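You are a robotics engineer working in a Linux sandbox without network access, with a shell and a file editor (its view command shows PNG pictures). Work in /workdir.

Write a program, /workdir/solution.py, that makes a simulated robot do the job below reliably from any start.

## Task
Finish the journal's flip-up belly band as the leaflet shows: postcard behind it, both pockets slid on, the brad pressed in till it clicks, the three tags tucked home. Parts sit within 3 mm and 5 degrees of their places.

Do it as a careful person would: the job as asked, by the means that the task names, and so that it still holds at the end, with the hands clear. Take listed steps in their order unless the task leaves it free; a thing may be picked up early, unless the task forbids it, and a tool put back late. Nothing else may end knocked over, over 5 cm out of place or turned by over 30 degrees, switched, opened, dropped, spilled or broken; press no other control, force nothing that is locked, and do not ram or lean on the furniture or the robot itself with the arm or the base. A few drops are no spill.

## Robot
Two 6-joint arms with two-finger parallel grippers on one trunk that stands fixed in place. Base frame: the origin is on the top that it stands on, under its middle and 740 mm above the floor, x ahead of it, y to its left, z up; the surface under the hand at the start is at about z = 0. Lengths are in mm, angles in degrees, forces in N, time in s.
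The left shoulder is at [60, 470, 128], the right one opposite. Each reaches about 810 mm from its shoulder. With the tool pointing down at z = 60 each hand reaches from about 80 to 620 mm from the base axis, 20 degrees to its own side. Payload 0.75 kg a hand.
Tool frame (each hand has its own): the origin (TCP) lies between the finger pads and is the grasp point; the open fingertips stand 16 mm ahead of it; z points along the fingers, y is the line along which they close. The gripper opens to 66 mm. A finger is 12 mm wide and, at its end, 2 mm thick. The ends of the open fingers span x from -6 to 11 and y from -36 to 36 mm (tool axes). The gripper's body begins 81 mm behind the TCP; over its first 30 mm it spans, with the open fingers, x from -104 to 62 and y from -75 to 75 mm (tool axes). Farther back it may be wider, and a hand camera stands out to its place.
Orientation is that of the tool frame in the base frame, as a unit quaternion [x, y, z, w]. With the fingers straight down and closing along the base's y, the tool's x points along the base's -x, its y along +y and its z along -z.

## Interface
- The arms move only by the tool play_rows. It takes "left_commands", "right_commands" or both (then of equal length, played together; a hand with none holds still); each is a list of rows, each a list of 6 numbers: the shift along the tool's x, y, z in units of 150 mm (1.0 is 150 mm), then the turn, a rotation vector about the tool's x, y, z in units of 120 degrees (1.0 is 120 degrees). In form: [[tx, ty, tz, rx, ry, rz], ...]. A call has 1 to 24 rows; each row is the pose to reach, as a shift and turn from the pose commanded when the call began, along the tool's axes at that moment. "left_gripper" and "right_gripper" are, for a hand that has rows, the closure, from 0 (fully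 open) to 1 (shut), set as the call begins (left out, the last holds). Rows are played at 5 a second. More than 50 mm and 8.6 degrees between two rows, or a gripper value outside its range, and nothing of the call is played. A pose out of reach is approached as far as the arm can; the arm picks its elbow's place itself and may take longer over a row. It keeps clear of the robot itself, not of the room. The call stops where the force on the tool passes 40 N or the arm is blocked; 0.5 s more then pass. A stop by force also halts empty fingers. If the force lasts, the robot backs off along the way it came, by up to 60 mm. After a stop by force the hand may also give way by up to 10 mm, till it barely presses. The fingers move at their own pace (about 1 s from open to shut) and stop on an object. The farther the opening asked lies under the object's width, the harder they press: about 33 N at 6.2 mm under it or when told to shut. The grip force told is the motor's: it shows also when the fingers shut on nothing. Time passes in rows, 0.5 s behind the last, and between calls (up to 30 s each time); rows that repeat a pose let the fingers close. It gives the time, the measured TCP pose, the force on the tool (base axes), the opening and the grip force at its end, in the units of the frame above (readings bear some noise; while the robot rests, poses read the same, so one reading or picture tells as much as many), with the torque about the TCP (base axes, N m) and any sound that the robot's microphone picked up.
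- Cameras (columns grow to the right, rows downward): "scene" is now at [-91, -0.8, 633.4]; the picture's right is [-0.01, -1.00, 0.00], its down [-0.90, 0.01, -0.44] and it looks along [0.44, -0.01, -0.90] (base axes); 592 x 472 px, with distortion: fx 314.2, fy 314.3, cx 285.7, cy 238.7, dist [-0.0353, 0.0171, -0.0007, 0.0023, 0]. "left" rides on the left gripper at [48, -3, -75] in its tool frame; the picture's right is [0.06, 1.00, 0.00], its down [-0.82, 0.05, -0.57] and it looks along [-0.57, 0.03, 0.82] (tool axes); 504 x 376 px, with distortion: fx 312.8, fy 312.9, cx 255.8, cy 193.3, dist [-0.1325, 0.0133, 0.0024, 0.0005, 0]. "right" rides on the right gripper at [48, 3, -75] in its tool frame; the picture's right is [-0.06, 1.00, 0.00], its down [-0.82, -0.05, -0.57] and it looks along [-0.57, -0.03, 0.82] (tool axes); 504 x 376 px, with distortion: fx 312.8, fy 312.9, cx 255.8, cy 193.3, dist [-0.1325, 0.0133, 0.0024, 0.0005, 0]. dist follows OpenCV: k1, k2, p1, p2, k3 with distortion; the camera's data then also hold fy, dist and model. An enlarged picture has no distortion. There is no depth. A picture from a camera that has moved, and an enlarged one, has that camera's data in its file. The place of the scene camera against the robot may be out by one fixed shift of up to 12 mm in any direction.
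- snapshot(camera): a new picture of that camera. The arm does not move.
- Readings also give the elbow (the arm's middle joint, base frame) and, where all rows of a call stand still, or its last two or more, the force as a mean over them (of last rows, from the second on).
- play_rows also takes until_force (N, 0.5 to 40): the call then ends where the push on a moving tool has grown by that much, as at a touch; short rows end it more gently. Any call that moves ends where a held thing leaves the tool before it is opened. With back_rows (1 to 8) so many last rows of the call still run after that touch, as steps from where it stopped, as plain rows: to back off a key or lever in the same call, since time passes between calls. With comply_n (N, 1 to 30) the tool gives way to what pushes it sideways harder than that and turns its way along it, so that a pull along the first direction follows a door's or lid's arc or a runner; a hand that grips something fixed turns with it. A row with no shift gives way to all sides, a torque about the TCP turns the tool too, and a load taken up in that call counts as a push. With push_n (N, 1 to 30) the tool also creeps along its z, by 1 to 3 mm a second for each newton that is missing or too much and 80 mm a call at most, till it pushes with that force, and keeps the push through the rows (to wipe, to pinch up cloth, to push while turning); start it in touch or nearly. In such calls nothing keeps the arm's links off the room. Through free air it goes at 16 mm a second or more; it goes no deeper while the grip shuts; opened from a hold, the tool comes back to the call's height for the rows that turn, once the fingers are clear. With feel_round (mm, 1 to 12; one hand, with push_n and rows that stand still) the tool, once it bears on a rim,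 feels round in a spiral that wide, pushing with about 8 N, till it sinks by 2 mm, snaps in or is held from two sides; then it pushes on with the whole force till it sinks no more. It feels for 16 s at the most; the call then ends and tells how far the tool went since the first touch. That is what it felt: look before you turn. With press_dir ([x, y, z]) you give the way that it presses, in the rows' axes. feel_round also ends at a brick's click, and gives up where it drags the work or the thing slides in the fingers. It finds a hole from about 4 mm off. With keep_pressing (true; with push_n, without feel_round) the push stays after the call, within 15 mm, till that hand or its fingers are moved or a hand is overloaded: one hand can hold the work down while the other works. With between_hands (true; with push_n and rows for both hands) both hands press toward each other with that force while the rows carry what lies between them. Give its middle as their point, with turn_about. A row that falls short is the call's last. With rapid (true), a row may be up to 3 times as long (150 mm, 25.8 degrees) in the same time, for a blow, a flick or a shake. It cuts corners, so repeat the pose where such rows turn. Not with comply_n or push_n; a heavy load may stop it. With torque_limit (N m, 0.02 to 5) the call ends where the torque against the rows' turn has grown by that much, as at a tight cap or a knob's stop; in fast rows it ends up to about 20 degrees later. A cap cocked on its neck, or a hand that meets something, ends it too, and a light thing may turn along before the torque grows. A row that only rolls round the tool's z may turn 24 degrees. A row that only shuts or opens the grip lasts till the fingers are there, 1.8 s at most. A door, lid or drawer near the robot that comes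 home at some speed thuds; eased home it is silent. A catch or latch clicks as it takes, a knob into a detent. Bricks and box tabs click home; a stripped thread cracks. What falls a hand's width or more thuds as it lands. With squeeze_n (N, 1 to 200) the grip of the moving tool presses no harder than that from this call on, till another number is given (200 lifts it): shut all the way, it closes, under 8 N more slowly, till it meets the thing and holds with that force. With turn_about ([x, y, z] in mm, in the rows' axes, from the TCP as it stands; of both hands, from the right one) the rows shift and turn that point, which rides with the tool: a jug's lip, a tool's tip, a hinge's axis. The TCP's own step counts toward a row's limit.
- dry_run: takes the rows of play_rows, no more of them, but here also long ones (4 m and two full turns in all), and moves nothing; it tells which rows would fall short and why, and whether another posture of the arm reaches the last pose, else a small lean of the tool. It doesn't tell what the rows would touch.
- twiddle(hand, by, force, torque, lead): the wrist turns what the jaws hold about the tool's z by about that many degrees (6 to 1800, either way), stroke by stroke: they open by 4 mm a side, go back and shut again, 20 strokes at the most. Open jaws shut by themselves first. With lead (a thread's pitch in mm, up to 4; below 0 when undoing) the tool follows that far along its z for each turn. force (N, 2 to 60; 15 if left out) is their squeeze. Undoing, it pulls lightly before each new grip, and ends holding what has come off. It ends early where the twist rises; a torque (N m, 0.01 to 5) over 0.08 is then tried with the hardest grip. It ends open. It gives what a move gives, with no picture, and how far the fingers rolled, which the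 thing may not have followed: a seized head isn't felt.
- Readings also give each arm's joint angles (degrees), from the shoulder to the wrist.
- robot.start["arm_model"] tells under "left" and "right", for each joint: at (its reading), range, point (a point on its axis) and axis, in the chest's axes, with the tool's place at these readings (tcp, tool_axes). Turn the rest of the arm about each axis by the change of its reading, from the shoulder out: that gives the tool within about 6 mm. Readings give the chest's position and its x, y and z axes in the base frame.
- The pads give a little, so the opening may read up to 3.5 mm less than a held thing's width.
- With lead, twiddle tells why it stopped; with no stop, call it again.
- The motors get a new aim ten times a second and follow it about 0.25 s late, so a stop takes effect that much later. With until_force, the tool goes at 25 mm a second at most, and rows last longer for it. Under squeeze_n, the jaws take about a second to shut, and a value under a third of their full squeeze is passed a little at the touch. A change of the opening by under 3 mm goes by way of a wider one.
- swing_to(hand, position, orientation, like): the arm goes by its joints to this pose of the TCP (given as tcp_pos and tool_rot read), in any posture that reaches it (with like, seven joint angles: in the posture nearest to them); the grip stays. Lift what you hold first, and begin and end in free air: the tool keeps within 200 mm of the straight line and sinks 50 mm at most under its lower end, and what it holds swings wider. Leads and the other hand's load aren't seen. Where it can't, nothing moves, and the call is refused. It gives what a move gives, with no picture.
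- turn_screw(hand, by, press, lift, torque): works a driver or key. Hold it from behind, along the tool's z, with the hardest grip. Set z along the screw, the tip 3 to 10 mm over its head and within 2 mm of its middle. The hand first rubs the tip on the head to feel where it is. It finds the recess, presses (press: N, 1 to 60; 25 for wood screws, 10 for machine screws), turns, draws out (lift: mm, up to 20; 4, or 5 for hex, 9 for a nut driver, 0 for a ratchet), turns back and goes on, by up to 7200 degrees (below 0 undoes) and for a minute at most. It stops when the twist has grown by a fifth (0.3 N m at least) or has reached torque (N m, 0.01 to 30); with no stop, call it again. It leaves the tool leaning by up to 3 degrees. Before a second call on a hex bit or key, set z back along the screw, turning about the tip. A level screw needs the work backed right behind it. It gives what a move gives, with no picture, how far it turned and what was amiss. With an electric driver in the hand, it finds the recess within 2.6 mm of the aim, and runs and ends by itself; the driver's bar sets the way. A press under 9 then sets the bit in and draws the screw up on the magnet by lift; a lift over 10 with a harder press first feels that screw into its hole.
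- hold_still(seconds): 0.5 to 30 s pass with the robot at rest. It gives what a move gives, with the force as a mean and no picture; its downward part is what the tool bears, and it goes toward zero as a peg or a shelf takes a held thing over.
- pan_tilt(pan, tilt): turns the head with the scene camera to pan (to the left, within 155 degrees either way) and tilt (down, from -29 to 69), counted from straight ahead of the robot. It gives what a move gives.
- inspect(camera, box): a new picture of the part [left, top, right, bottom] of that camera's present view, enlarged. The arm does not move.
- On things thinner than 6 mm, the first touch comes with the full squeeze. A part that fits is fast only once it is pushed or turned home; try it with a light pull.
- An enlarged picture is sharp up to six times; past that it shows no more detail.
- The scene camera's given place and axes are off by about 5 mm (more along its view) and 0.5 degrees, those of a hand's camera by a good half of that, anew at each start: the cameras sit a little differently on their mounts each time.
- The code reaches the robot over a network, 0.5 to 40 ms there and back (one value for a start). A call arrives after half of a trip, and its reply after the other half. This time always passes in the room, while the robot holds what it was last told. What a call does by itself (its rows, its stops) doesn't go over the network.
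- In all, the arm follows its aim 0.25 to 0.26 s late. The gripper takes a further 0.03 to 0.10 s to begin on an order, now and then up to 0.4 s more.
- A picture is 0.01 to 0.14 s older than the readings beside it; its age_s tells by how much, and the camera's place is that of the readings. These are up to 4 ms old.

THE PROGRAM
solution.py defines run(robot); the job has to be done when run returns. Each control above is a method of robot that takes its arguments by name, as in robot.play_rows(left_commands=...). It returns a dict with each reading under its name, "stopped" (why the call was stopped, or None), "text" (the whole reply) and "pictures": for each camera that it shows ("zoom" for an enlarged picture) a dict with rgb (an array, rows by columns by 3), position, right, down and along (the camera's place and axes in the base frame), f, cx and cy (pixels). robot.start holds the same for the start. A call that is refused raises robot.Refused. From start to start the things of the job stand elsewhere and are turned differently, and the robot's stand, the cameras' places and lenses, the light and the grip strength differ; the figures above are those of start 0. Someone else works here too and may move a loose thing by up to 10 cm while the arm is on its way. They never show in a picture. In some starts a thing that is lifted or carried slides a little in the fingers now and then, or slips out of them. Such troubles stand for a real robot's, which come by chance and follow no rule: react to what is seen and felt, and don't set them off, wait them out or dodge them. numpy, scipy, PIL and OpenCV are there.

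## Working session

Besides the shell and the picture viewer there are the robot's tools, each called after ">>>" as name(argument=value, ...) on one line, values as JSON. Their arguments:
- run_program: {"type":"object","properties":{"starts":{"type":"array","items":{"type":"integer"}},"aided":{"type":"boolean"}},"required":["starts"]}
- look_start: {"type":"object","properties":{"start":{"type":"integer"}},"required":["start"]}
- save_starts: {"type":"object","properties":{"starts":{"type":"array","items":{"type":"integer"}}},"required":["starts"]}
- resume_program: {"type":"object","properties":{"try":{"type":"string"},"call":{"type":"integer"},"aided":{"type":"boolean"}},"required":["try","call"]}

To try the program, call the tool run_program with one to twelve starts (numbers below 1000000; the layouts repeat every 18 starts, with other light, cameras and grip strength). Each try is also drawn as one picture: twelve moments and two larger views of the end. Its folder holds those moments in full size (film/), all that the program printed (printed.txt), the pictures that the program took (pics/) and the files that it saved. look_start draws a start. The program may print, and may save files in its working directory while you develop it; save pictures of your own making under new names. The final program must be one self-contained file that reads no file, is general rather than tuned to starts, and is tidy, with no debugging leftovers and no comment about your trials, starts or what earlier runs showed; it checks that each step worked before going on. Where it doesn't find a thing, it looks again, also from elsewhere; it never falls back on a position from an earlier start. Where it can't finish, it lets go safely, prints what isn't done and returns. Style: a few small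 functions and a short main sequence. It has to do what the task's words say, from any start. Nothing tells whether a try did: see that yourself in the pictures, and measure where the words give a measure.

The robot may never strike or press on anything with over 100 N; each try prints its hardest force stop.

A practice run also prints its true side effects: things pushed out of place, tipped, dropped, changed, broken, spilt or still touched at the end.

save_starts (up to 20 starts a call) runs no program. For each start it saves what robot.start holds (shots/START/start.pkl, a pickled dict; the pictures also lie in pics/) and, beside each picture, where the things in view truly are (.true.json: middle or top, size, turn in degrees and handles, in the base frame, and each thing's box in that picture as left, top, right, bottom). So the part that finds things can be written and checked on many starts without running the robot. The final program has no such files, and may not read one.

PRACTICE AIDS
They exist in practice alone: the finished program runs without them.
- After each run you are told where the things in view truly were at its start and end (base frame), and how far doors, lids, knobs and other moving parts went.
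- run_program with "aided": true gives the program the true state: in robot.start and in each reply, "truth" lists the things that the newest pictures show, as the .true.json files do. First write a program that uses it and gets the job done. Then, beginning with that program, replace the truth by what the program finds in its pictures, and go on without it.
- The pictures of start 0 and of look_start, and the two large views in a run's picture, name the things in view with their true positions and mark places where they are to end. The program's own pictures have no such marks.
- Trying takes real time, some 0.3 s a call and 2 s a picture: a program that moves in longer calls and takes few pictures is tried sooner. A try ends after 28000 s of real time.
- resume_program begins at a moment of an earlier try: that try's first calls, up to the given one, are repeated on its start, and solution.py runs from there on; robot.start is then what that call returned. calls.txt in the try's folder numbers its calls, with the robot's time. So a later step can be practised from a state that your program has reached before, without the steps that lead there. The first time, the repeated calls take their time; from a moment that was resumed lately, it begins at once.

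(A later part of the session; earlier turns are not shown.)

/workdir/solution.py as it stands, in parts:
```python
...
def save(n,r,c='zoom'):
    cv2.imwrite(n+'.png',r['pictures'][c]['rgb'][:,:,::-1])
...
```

```bash
cd /workdir; ls -R runs/002_start0; cat runs/002_start0/calls.txt; head -40 runs/002_start0/printed.txt; cd runs/002_start0; python3 -c "
from PIL import Image
import glob
W=Image.new('RGB',(592*2,476*2))
for i in range(4):
    W.paste(Image.open(glob.glob(f'**/leaf{i}.png',recursive=True)[0]),(592*(i%2),476*(i//2)))
W.resize((592*3,476*3),Image.LANCZOS).save('/workdir/pics/leaf.png')
W=Image.new('RGB',(592*2,476))
for i,n in enumerate('jb'):
    W.paste(Image.open(glob.glob(f'**/{n}.png',recursive=True)[0]),(592*(i%2),476*(i//2)))
W.resize((592*3,714),Image.LANCZOS).save('/workdir/pics/jb.png')
"
```

```text
runs/002_start0:
b.png
calls.txt
film
film.png
j.png
leaf.png
leaf0.png
leaf1.png
leaf2.png
leaf3.png
pics
printed.txt
s.png
solution.py

runs/002_start0/film:
00_0s.png
01_0s.png
02_0s.png
03_5s.png
04_5s.png
05_5s.png
06_5s.png
07_5s.png
08_5s.png
09_5s.png
10_5s.png
11_5s.png

runs/002_start0/pics:
000_left.json
000_left.png
000_right.json
000_right.png
000_scene.json
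000_scene.png
003_scene.json
003_scene.png
004_zoom.json
004_zoom.png
005_zoom.json
005_zoom.png
006_zoom.json
006_zoom.png
007_zoom.json
007_zoom.png
008_zoom.json
008_zoom.png
009_zoom.json
009_zoom.png
010_zoom.json
010_zoom.png
1 3.3 s play_rows
2 4.5 s pan_tilt
3 4.5 s snapshot
4 4.7 s inspect
5 4.8 s inspect
6 4.9 s inspect
7 4.9 s inspect
8 5.0 s inspect
9 5.0 s inspect
10 5.1 s inspect
time: 3.3
left_tcp_pos: [215.5, 414.1, 295.1]
left_tool_rot: [0.002, 1.0, 0.0, 0.0]
left_ft_force: [2.4, -1.0, 2.2]
left_torque: [-0.03, -0.13, 0.03]
left_grip_width: 65.9
left_grip_force: 0.1
left_joint angles: [19.8, -34.7, 0.0, 108.0, 0.0, 106.7, 19.6]
left_elbow: [-56.3, 510.2, 407.6]
right_tcp_pos: [303.7, -287.6, 339.0]
right_tool_rot: [-0.002, 1.0, -0.003, -0.004]
right_ft_force: [0.7, 1.0, -0.2]
right_torque: [-0.01, -0.05, -0.04]
right_grip_width: 66.0
right_grip_force: 0.2
right_joint angles: [36.8, -6.4, 0.0, 75.8, 0.1, 111.3, 36.6]
right_elbow: [81.1, -454.7, 432.5]
left joints allow a turn about the tool's z of: [190.0, -150.0]
chest position: [-0.1, 0.0, 128.1]
chest axes: [[1.0, 0.0, 0.0], [0.0, 1.0, 0.0], [0.0, 0.0, 1.0]]
head pan, tilt: [-0.7, 63.8]
dict_keys(['stopped', 'text', 'time', 'left_tcp_pos', 'left_tool_rot', 'left_ft_force', 'left_torque', 'left_grip_width', 'left_grip_force', 'left_joint angles', 'left_elbow', 'right_tcp_pos', 'right_tool_rot', 'right_ft_force', 'right_torque', 'right_grip_width', 'right_grip_force', 'right_joint angles', 'right_elbow', "left joints allow a turn about the tool's z of", 'chest position', 'chest axes', 'head pan, tilt', 'truth', 'pictures']) dict_keys([])
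time: 4.5
left_tcp_pos: [214.9, 415.1, 294.0]
left_tool_rot: [0.0, 1.0, 0.0, -0.001]
left_ft_force: [2.3, -0.7, 1.3]
left_torque: [-0.01, -0.07, 0.0]
left_grip_width: 65.9
left_grip_force: 0.1
left_joint angles: [19.4, -34.9, 0.0, 108.3, 0.1, 106.8, 19.4]
left_elbow: [-53.5, 512.0, 409.3]
right_tcp_pos: [303.7, -287.7, 338.9]
right_tool_rot: [-0.002, 1.0, -0.003, -0.004]
right_ft_force: [-0.8, -0.2, -0.3]
right_torque: [0.03, -0.04, -0.01]
right_grip_width: 66.0
right_grip_force: 0.0
right_joint angles: [36.7, -6.4, 0.0, 75.8, 0.1, 111.3, 36.6]
right_elbow: [81.1, -454.7, 432.5]
chest position: [-0.1, 0.0, 128.1]
```

View /workdir/pics/leaf.png

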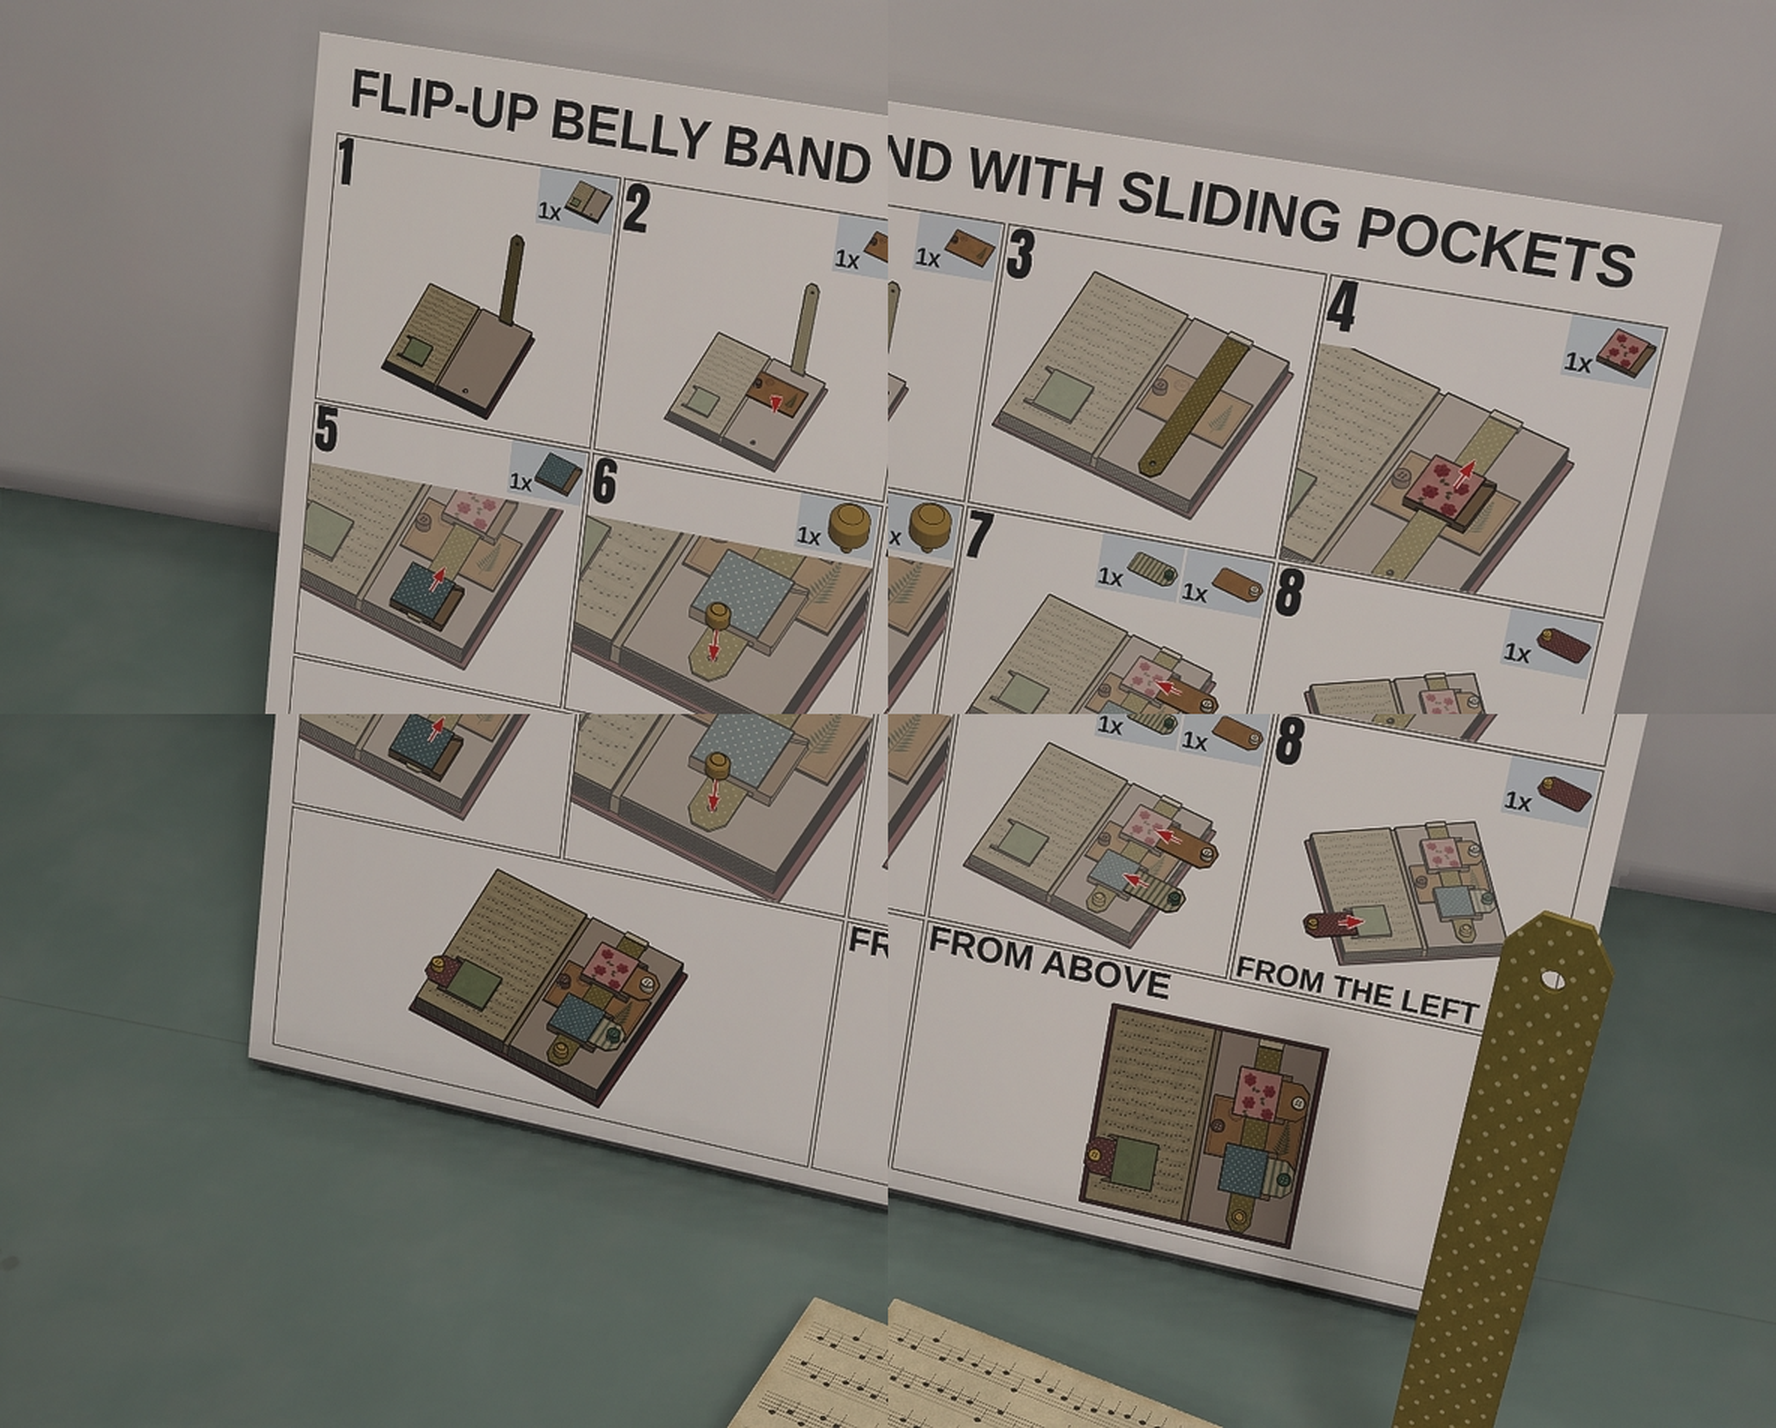

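View /workdir/pics/jb.png

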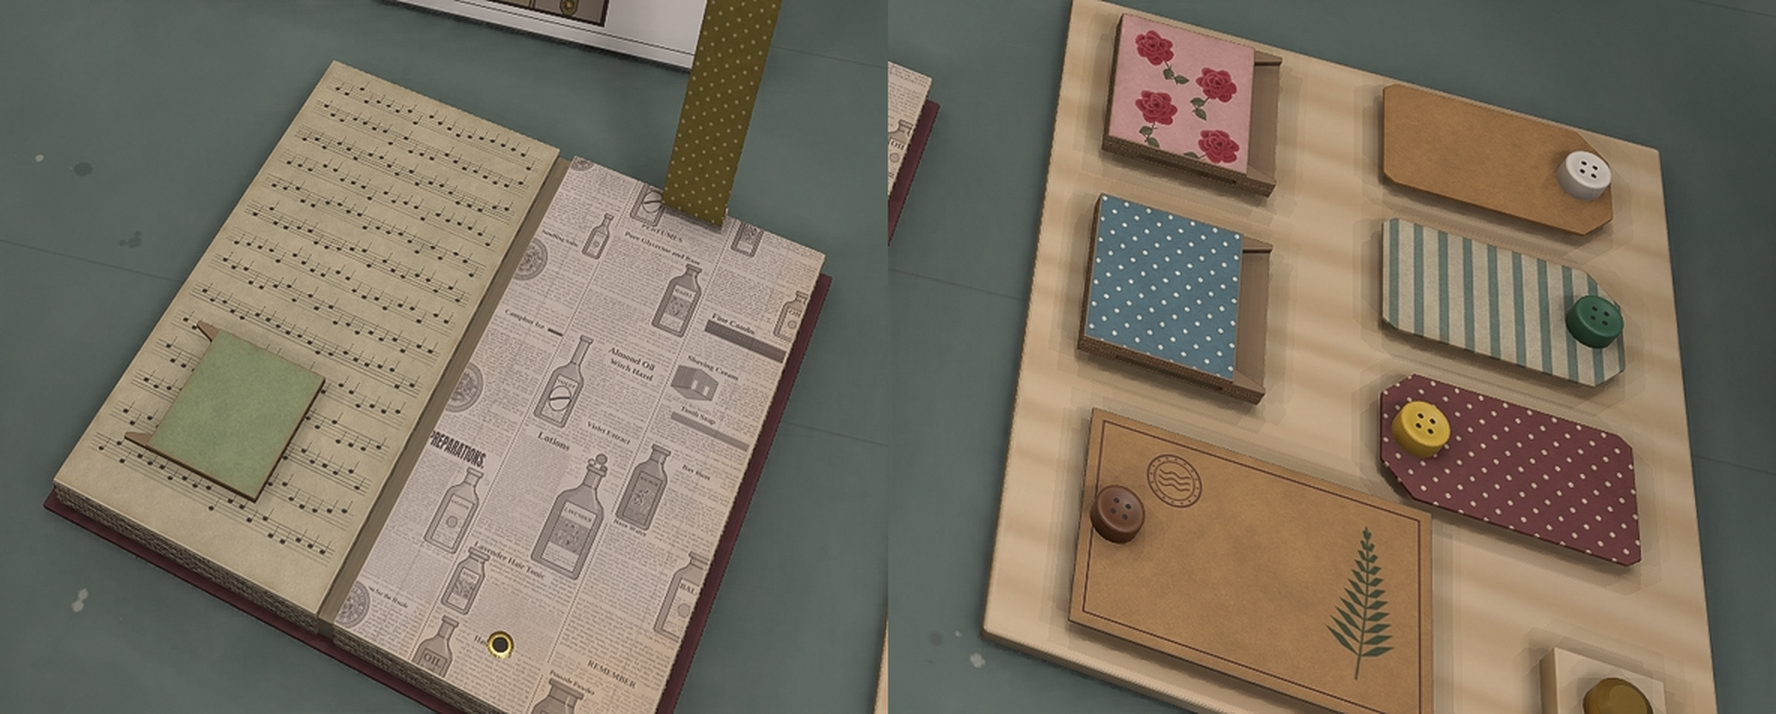

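View /workdir/runs/002_start0/film.png

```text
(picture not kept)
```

```bash
mkdir -p /workdir/dev; cd /workdir/dev; cat > lib0.py <<'E'
import numpy as np, cv2, pickle
from scipy.spatial.transform import Rotation as Rot
DOWN=np.diag([-1.,1,-1])
def Rz(a): return Rot.from_euler('z',a,degrees=True).as_matrix()
def Ry(a): return Rot.from_euler('y',a,degrees=True).as_matrix()
def Rx(a): return Rot.from_euler('x',a,degrees=True).as_matrix()
class Arm:
    def __init__(s,robot,side):
        s.robot,s.side=robot,side
        s.read(robot.start); s.p,s.R=s.mp.copy(),s.mR.copy()
    def read(s,r):
        s.last=r
        s.mp=np.array(r[s.side+'_tcp_pos']); s.mR=Rot.from_quat(r[s.side+'_tool_rot']).as_matrix()
        s.F=np.array(r[s.side+'_ft_force']); s.w=r[s.side+'_grip_width']
    def go(s,p,R=None,step=35,grip=None,hold=0,**kw):
        p=np.array(p,float); R=s.R if R is None else R
        while True:
            d=s.R.T@(p-s.p); w=Rot.from_matrix(s.R.T@R).as_rotvec(degrees=True)
            n=int(max(1,np.ceil(np.linalg.norm(d)/step),np.ceil(np.linalg.norm(w)/7)))
            m=min(n,24-hold)
            rows=[list(d*i/n/150)+list(w*i/n/120) for i in range(1,m+1)]
            rows+=[rows[-1]]*hold
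            a={s.side+'_commands':rows}
            if grip is not None: a[s.side+'_gripper']=grip
            r=s.robot.play_rows(**a,**kw); s.read(r)
            if r['stopped']:
                print('STOP',r['stopped']); s.p,s.R=s.mp.copy(),s.mR.copy(); return r
            s.p=s.p+s.R@d*m/n; s.R=s.R@Rot.from_rotvec(w*m/n,degrees=True).as_matrix()
            if m==n: return r
def proj(p,P):
    d=np.array(P)-p['position']
    return np.array([p['cx']+p['f']*d@p['right']/(d@p['along']),p['cy']+p['f']*d@p['down']/(d@p['along'])])
def keep(n,r):
    p=list(r['pictures'].values())[0]
    cv2.imwrite(n+'.png',p['rgb'][:,:,::-1]); pickle.dump(r,open(n+'.pkl','wb')); return p
def zoom(robot,cam,n,c,w):
    W,H=(592,472) if cam=='scene' else (504,376)
    h=w*H/W
    c=np.clip(c,[w,h],[W-w,H-h])
    return keep(n,robot.inspect(camera=cam,box=[float(c[0]-w),float(c[1]-h),float(c[0]+w),float(c[1]+h)]))
def truth(r): return {t['name']:t for t in r['truth']}
E
cat > e1.py <<'E'
def run(robot):
    print(robot.start['truth'])
    L,R=Arm(robot,'left'),Arm(robot,'right')
    p=keep('l0',robot.snapshot(camera='left'))
    zoom(robot,'left','l0z',np.array([260,190]),45)
    L.go([440,130,160],DOWN)
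    p=keep('l1',robot.snapshot(camera='left'))
    L.go([440,130,260],DOWN)
    L.go([250,400,260],DOWN)
    # pockets from -x side, low view
    for n,tgt,yaw,pitch,dist in [('pock_a',[303,-136,22],0,30,110),('pock_b',[303,-136,22],80,25,110),('pock_top',[303,-136,22],0,-30,110),('brad',[200,-258,22],30,20,90),('tag',[330,-244,22],0,-30,120),('card',[219,-160,22],0,-30,130)]:
        Rt=Rz(yaw)@Ry(-pitch)@DOWN
        along=Rt@np.array([-.57,0,.82])
        campos=np.array(tgt)-along*(dist+60)
        pos=campos-Rt@np.array([48,3,-75])
        print(n,pos)
        R.go(R.p*[1,1,0]+[0,0,170]); R.go(pos*[1,1,0]+[0,0,170],Rt); R.go(pos,Rt,hold=2)
        print(R.mp, Rot.from_matrix(Rt.T@R.mR).as_rotvec(degrees=True))
        p=keep(n,robot.snapshot(camera='right'))
        zoom(robot,'right',n+'z',proj(p,tgt),90)
E
cat lib0.py e1.py > ../solution.py
```

```text
(no output)
```

>>> run_program(starts=[0], aided=true)

```text
start 0: the program ran to its end; ended at 37 s after 36 calls; force stops 0; side effects: none; picture: runs/003_start0/film.png
truly, at the start (base frame, mm): open journal middle [281.0, 88.0, 14.0], turned -102.0 degrees; fern postcard middle [219.0, -160.0, 20.0], turned -95.0 degrees; rose pocket middle [383.0, -143.0, 20.0], turned -95.0 degrees; blue pocket middle [303.0, -136.0, 20.0], turned -95.0 degrees; kraft button tag middle [388.0, -249.0, 20.0], turned -95.0 degrees; striped button tag middle [330.0, -244.0, 20.0], turned -95.0 degrees; dotted button tag middle [273.0, -239.0, 20.0], turned -95.0 degrees; brass brad middle [200.0, -258.0, 20.0], turned -95.0 degrees; belly band middle [382.0, 5.0, 132.0], turned to 97.0 degrees (shut 0.0, open 150.0); belly band leaflet middle [571.0, 194.0, 133.0], turned -93.0 degrees;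 ephemera board middle [298.0, -196.0, 10.0], turned -95.0 degrees
truly, at the end (base frame, mm): open journal middle [281.0, 88.0, 14.0], turned -102.0 degrees; fern postcard middle [219.0, -160.0, 20.0], turned -95.0 degrees; rose pocket middle [383.0, -143.0, 20.0], turned -95.0 degrees; blue pocket middle [303.0, -136.0, 20.0], turned -95.0 degrees; kraft button tag middle [388.0, -249.0, 20.0], turned -95.0 degrees; striped button tag middle [330.0, -244.0, 20.0], turned -95.0 degrees; dotted button tag middle [273.0, -239.0, 20.0], turned -95.0 degrees; brass brad middle [200.0, -258.0, 20.0], turned -95.0 degrees; ephemera board middle [298.0, -196.0, 10.0], turned -95.0 degrees; belly band middle [382.0, 5.0, 132.0], turned to 97.0 degrees (shut 0.0, open 150.0); pink toddler t-shirt middle [338.0, 555.0, 23.0]; belly band leaflet middle [571.0, 194.0, 133.0], turned -93.0 degrees
truly, parts that move: belly band turns from 0 (shut) to 150 (open) degrees: 97 at the start, 97 to 97 on the way, 97 at the end
[{'name': 'open journal', 'centre': [281.0, 88.0, 14.0], 'size': [244.0, 236.0, 28.0], 'yaw': -102.0, 'tilt': 0, 'foot_top_z': [0.0, 28.0]}, {'name': 'fern postcard', 'centre': [219.0, -160.0, 20.0], 'size': [104.0, 70.0, 11.0], 'yaw': -95.0, 'tilt': 0, 'foot_top_z': [15.0, 26.0]}, {'name': 'rose pocket', 'centre': [383.0, -143.0, 20.0], 'size': [58.0, 56.0, 10.0], 'yaw': -95.0, 'tilt': 0, 'foot_top_z': [15.0, 25.0]}, {'name': 'blue pocket', 'centre': [303.0, -136.0, 20.0], 'size': [58.0, 56.0, 10.0], 'yaw': -95.0, 'tilt': 0, 'foot_top_z': [15.0, 25.0]}, {'name': 'kraft button tag', 'centre': [388.0, -249.0, 20.0], 'size': [76.0, 43.0, 11.0], 'yaw': -95.0, 'tilt': 0, 'foot_top_z': [15.0, 26.0]}, {'name': 'striped button tag', 'centre': [330.0, -244.0, 20.0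], 'size': [76.0, 43.0, 11.0], 'yaw': -95.0, 'tilt': 0, 'foot_top_z': [15.0, 26.0]}, {'name': 'dotted button tag', 'centre': [273.0, -239.0, 20.0], 'size': [76.0, 43.0, 11.0], 'yaw': -95.0, 'tilt': 0, 'foot_top_z': [15.0, 26.0]}, {'name': 'brass brad', 'centre': [200.0, -258.0, 20.0], 'size': [16.0, 16.0, 21.0], 'yaw': -95.0, 'tilt': 0, 'foot_top_z': [10.0, 31.0]}, {'name': 'belly band', 'centre': [382.0, 5.0, 132.0], 'moves': 'turns', 'axis': [0.21, 0.98, 0.0], 'pivot': [370.0, 8.0, 28.0], 'now': 97.0, 'shut_open': [0.0, 150.0]}, {'name': 'belly band leaflet', 'centre': [571.0, 194.0, 133.0], 'size': [420.0, 193.0, 265.0], 'yaw': -93.0, 'tilt': 0, 'foot_top_z': [0.0, 265.0]}, {'name': 'ephemera board', 'centre': [298.0, -196.0, 10.0], 'size': [210.0, 250.0, 20.0], 'yaw': -95.0, 'tilt': 0, 'foot_top_z': [0.0, 20.0]}]
pock_a [ 228.45135775 -139.           53.322036  ]
[ 227.4 -137.6   57.7] [-0.35379322 -0.37957118  0.45072134]
pock_b [ 293.53248926 -206.96923297   59.70018849]
[ 292.2 -206.6   65.3] [ 0.30898893 -0.37651781 -0.08582195]
pock_top [ 292.85135775 -139.          102.222036  ]
[ 293.  -138.7  107.2] [-0.05136711 -0.45455132 -0.2510183 ]
brad [ 156.76507658 -286.42579629   54.27949042]
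[ 157.7 -283.2   57.9] [-0.28247482 -0.59823178  0.25429105]
tag [ 319.01501295 -247.          112.17344431]
[ 318.8 -244.2  116.5] [-0.41306451 -0.45454951 -0.22930709]
card [ 207.17866815 -163.          122.12485263]
[ 207.2 -163.1  130.4] [-0.41306451 -0.45454951 -0.22930709]
```

```bash
cd /workdir; cat > dev/mont.py <<'E'
import sys,cv2,numpy as np
# mont.py out cols scale files...
out,cols,sc=sys.argv[1],int(sys.argv[2]),float(sys.argv[3])
ims=[cv2.imread(f) for f in sys.argv[4:]]
names=sys.argv[4:]
H=max(i.shape[0] for i in ims);W=max(i.shape[1] for i in ims)
rows=(len(ims)+cols-1)//cols
H=int(H*sc);W=int(W*sc)
M=np.zeros((rows*H,cols*W,3),np.uint8)
for k,i in enumerate(ims):
    i=cv2.resize(i,(int(i.shape[1]*sc),int(i.shape[0]*sc)),interpolation=cv2.INTER_CUBIC if sc>1 else cv2.INTER_AREA)
    cv2.putText(i,names[k].split('/')[-1][:-4],(3,14),0,0.5,(0,255,255),1)
    M[k//cols*H:k//cols*H+i.shape[0],k%cols*W:k%cols*W+i.shape[1]]=i
cv2.imwrite('/workdir/pics/'+out+'.png',M)
E
cd runs/003_start0; python3 ../../dev/mont.py a 4 0.95 l0z.png l1.png pock_a.png pock_az.png pock_b.png pock_bz.png pock_top.png pock_topz.png brad.png bradz.png tag.png tagz.png card.png cardz.png
```

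```text
(no output)
```

View /workdir/pics/a.png

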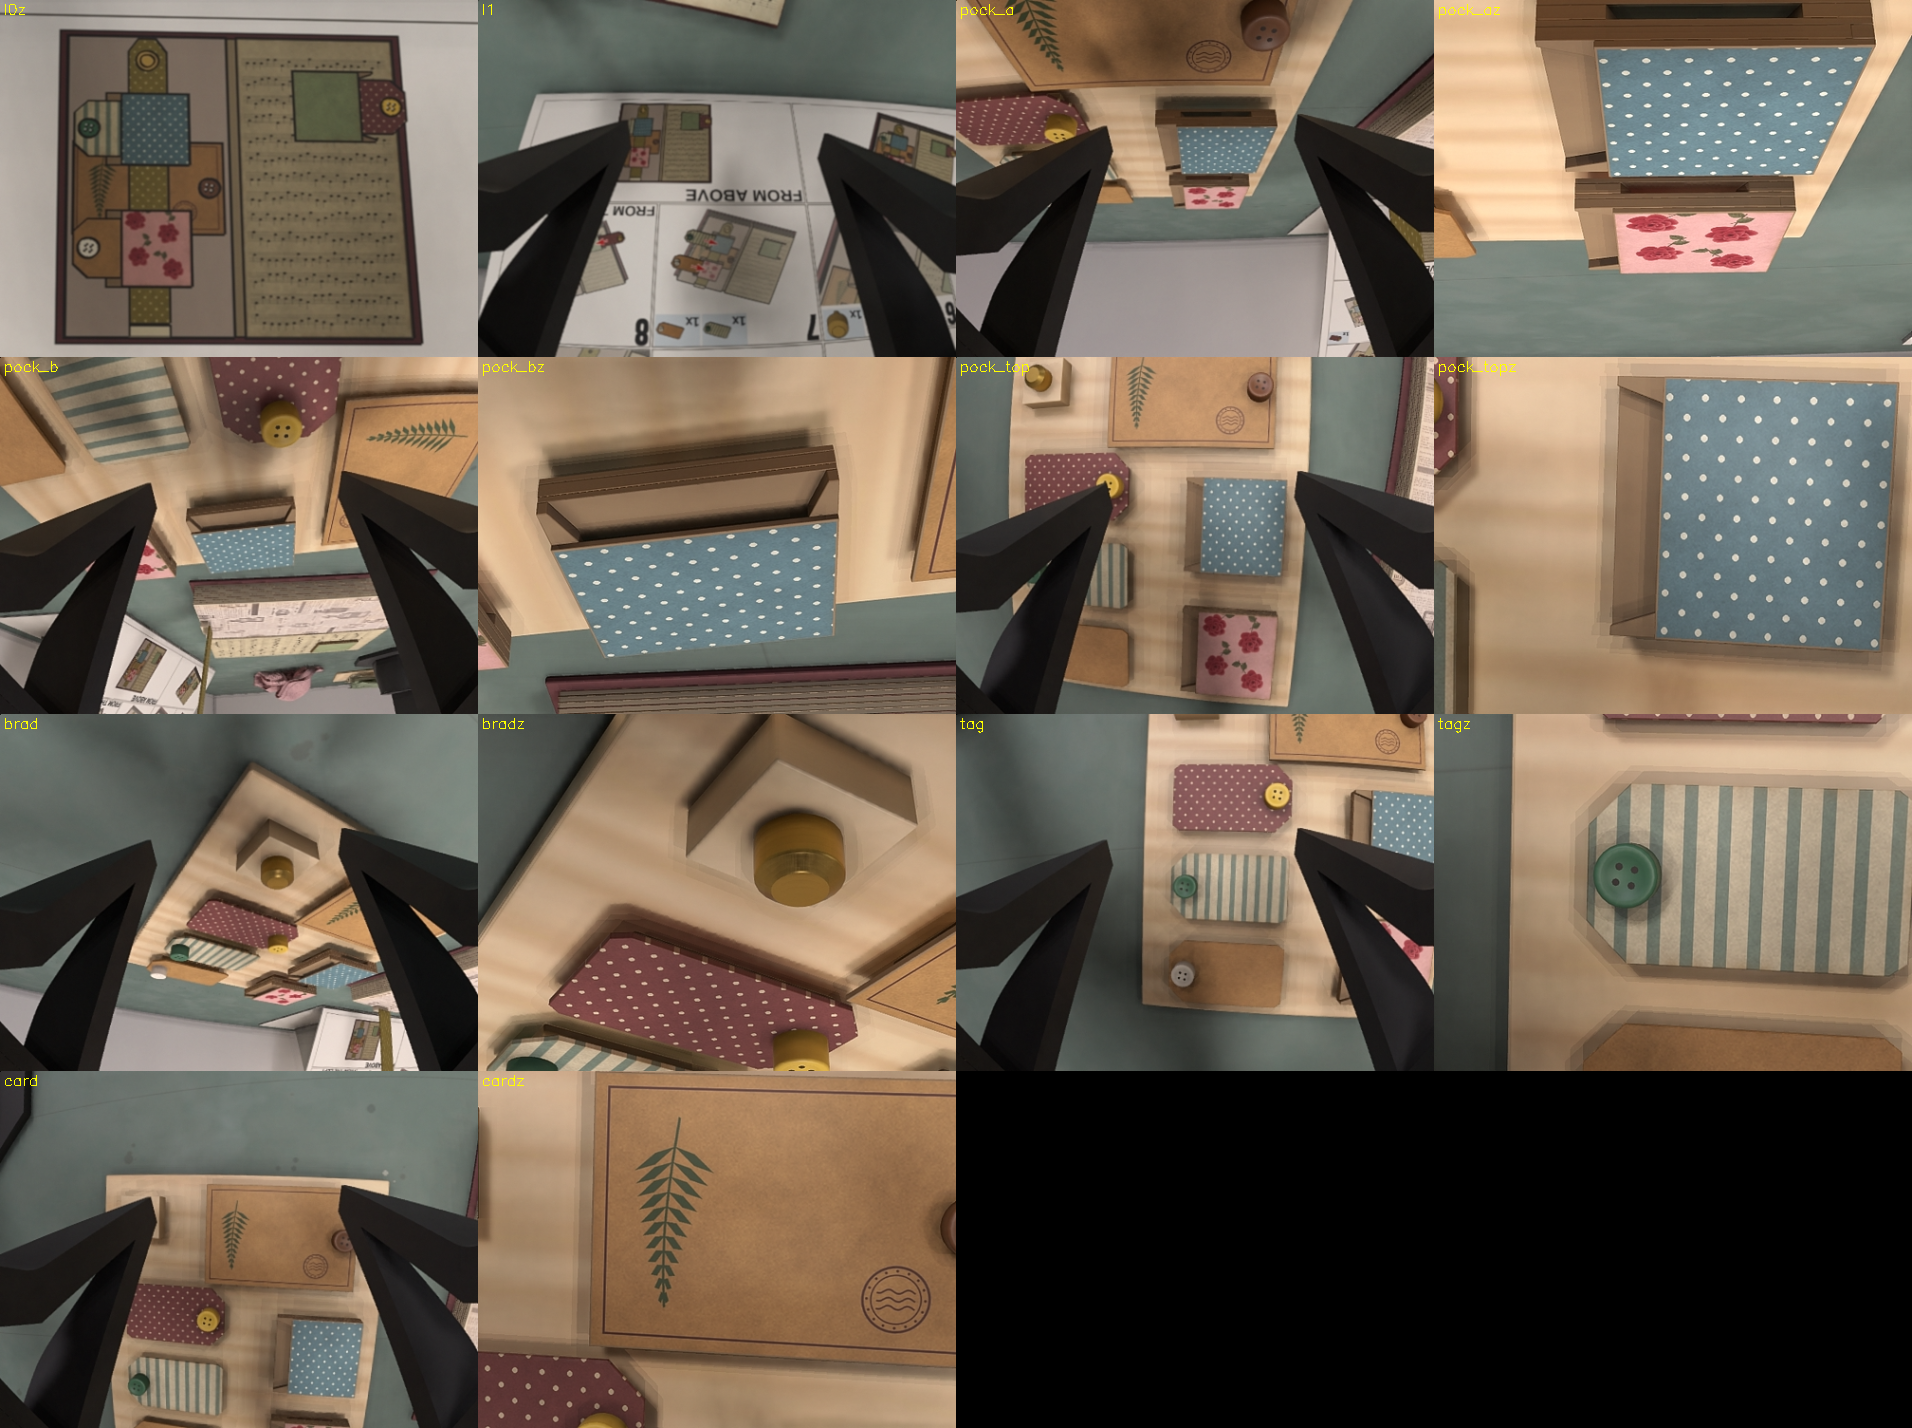

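```bash
cd /workdir/dev; cat > e2.py <<'E'
def run(robot):
    T=truth(robot.start)
    print(T['brass brad'], T['dotted button tag'])
    L,R=Arm(robot,'left'),Arm(robot,'right')
    print(L.mp,R.mp, robot.start['head pan, tilt'], [(k,v['f'],v['rgb'].shape,v.get('dist'),v.get('model')) for k,v in robot.start['pictures'].items()])
    L.go(L.p*[1,1,0]+[0,0,300]); L.go([200,420,300])
    R.go([250,-420,300])
    robot.pan_tilt(pan=0,tilt=55)
    p=keep('s',robot.snapshot(camera='scene'))
    lf=T['belly band leaflet']; c=np.array(lf['centre']); Y=Rz(lf['yaw'])
    zoom(robot,'scene','leaf',proj(p,c+Y@[90,-75,-95]),50)
    zoom(robot,'scene','brad',proj(p,T['brass brad']['centre']),50)
    zoom(robot,'scene','jour',proj(p,T['open journal']['centre']),p['f']*0.25)
    zoom(robot,'scene','board',proj(p,T['ephemera board']['centre']),p['f']*0.25)
E
cat lib0.py e2.py > ../solution.py
```

```text
(no output)
```

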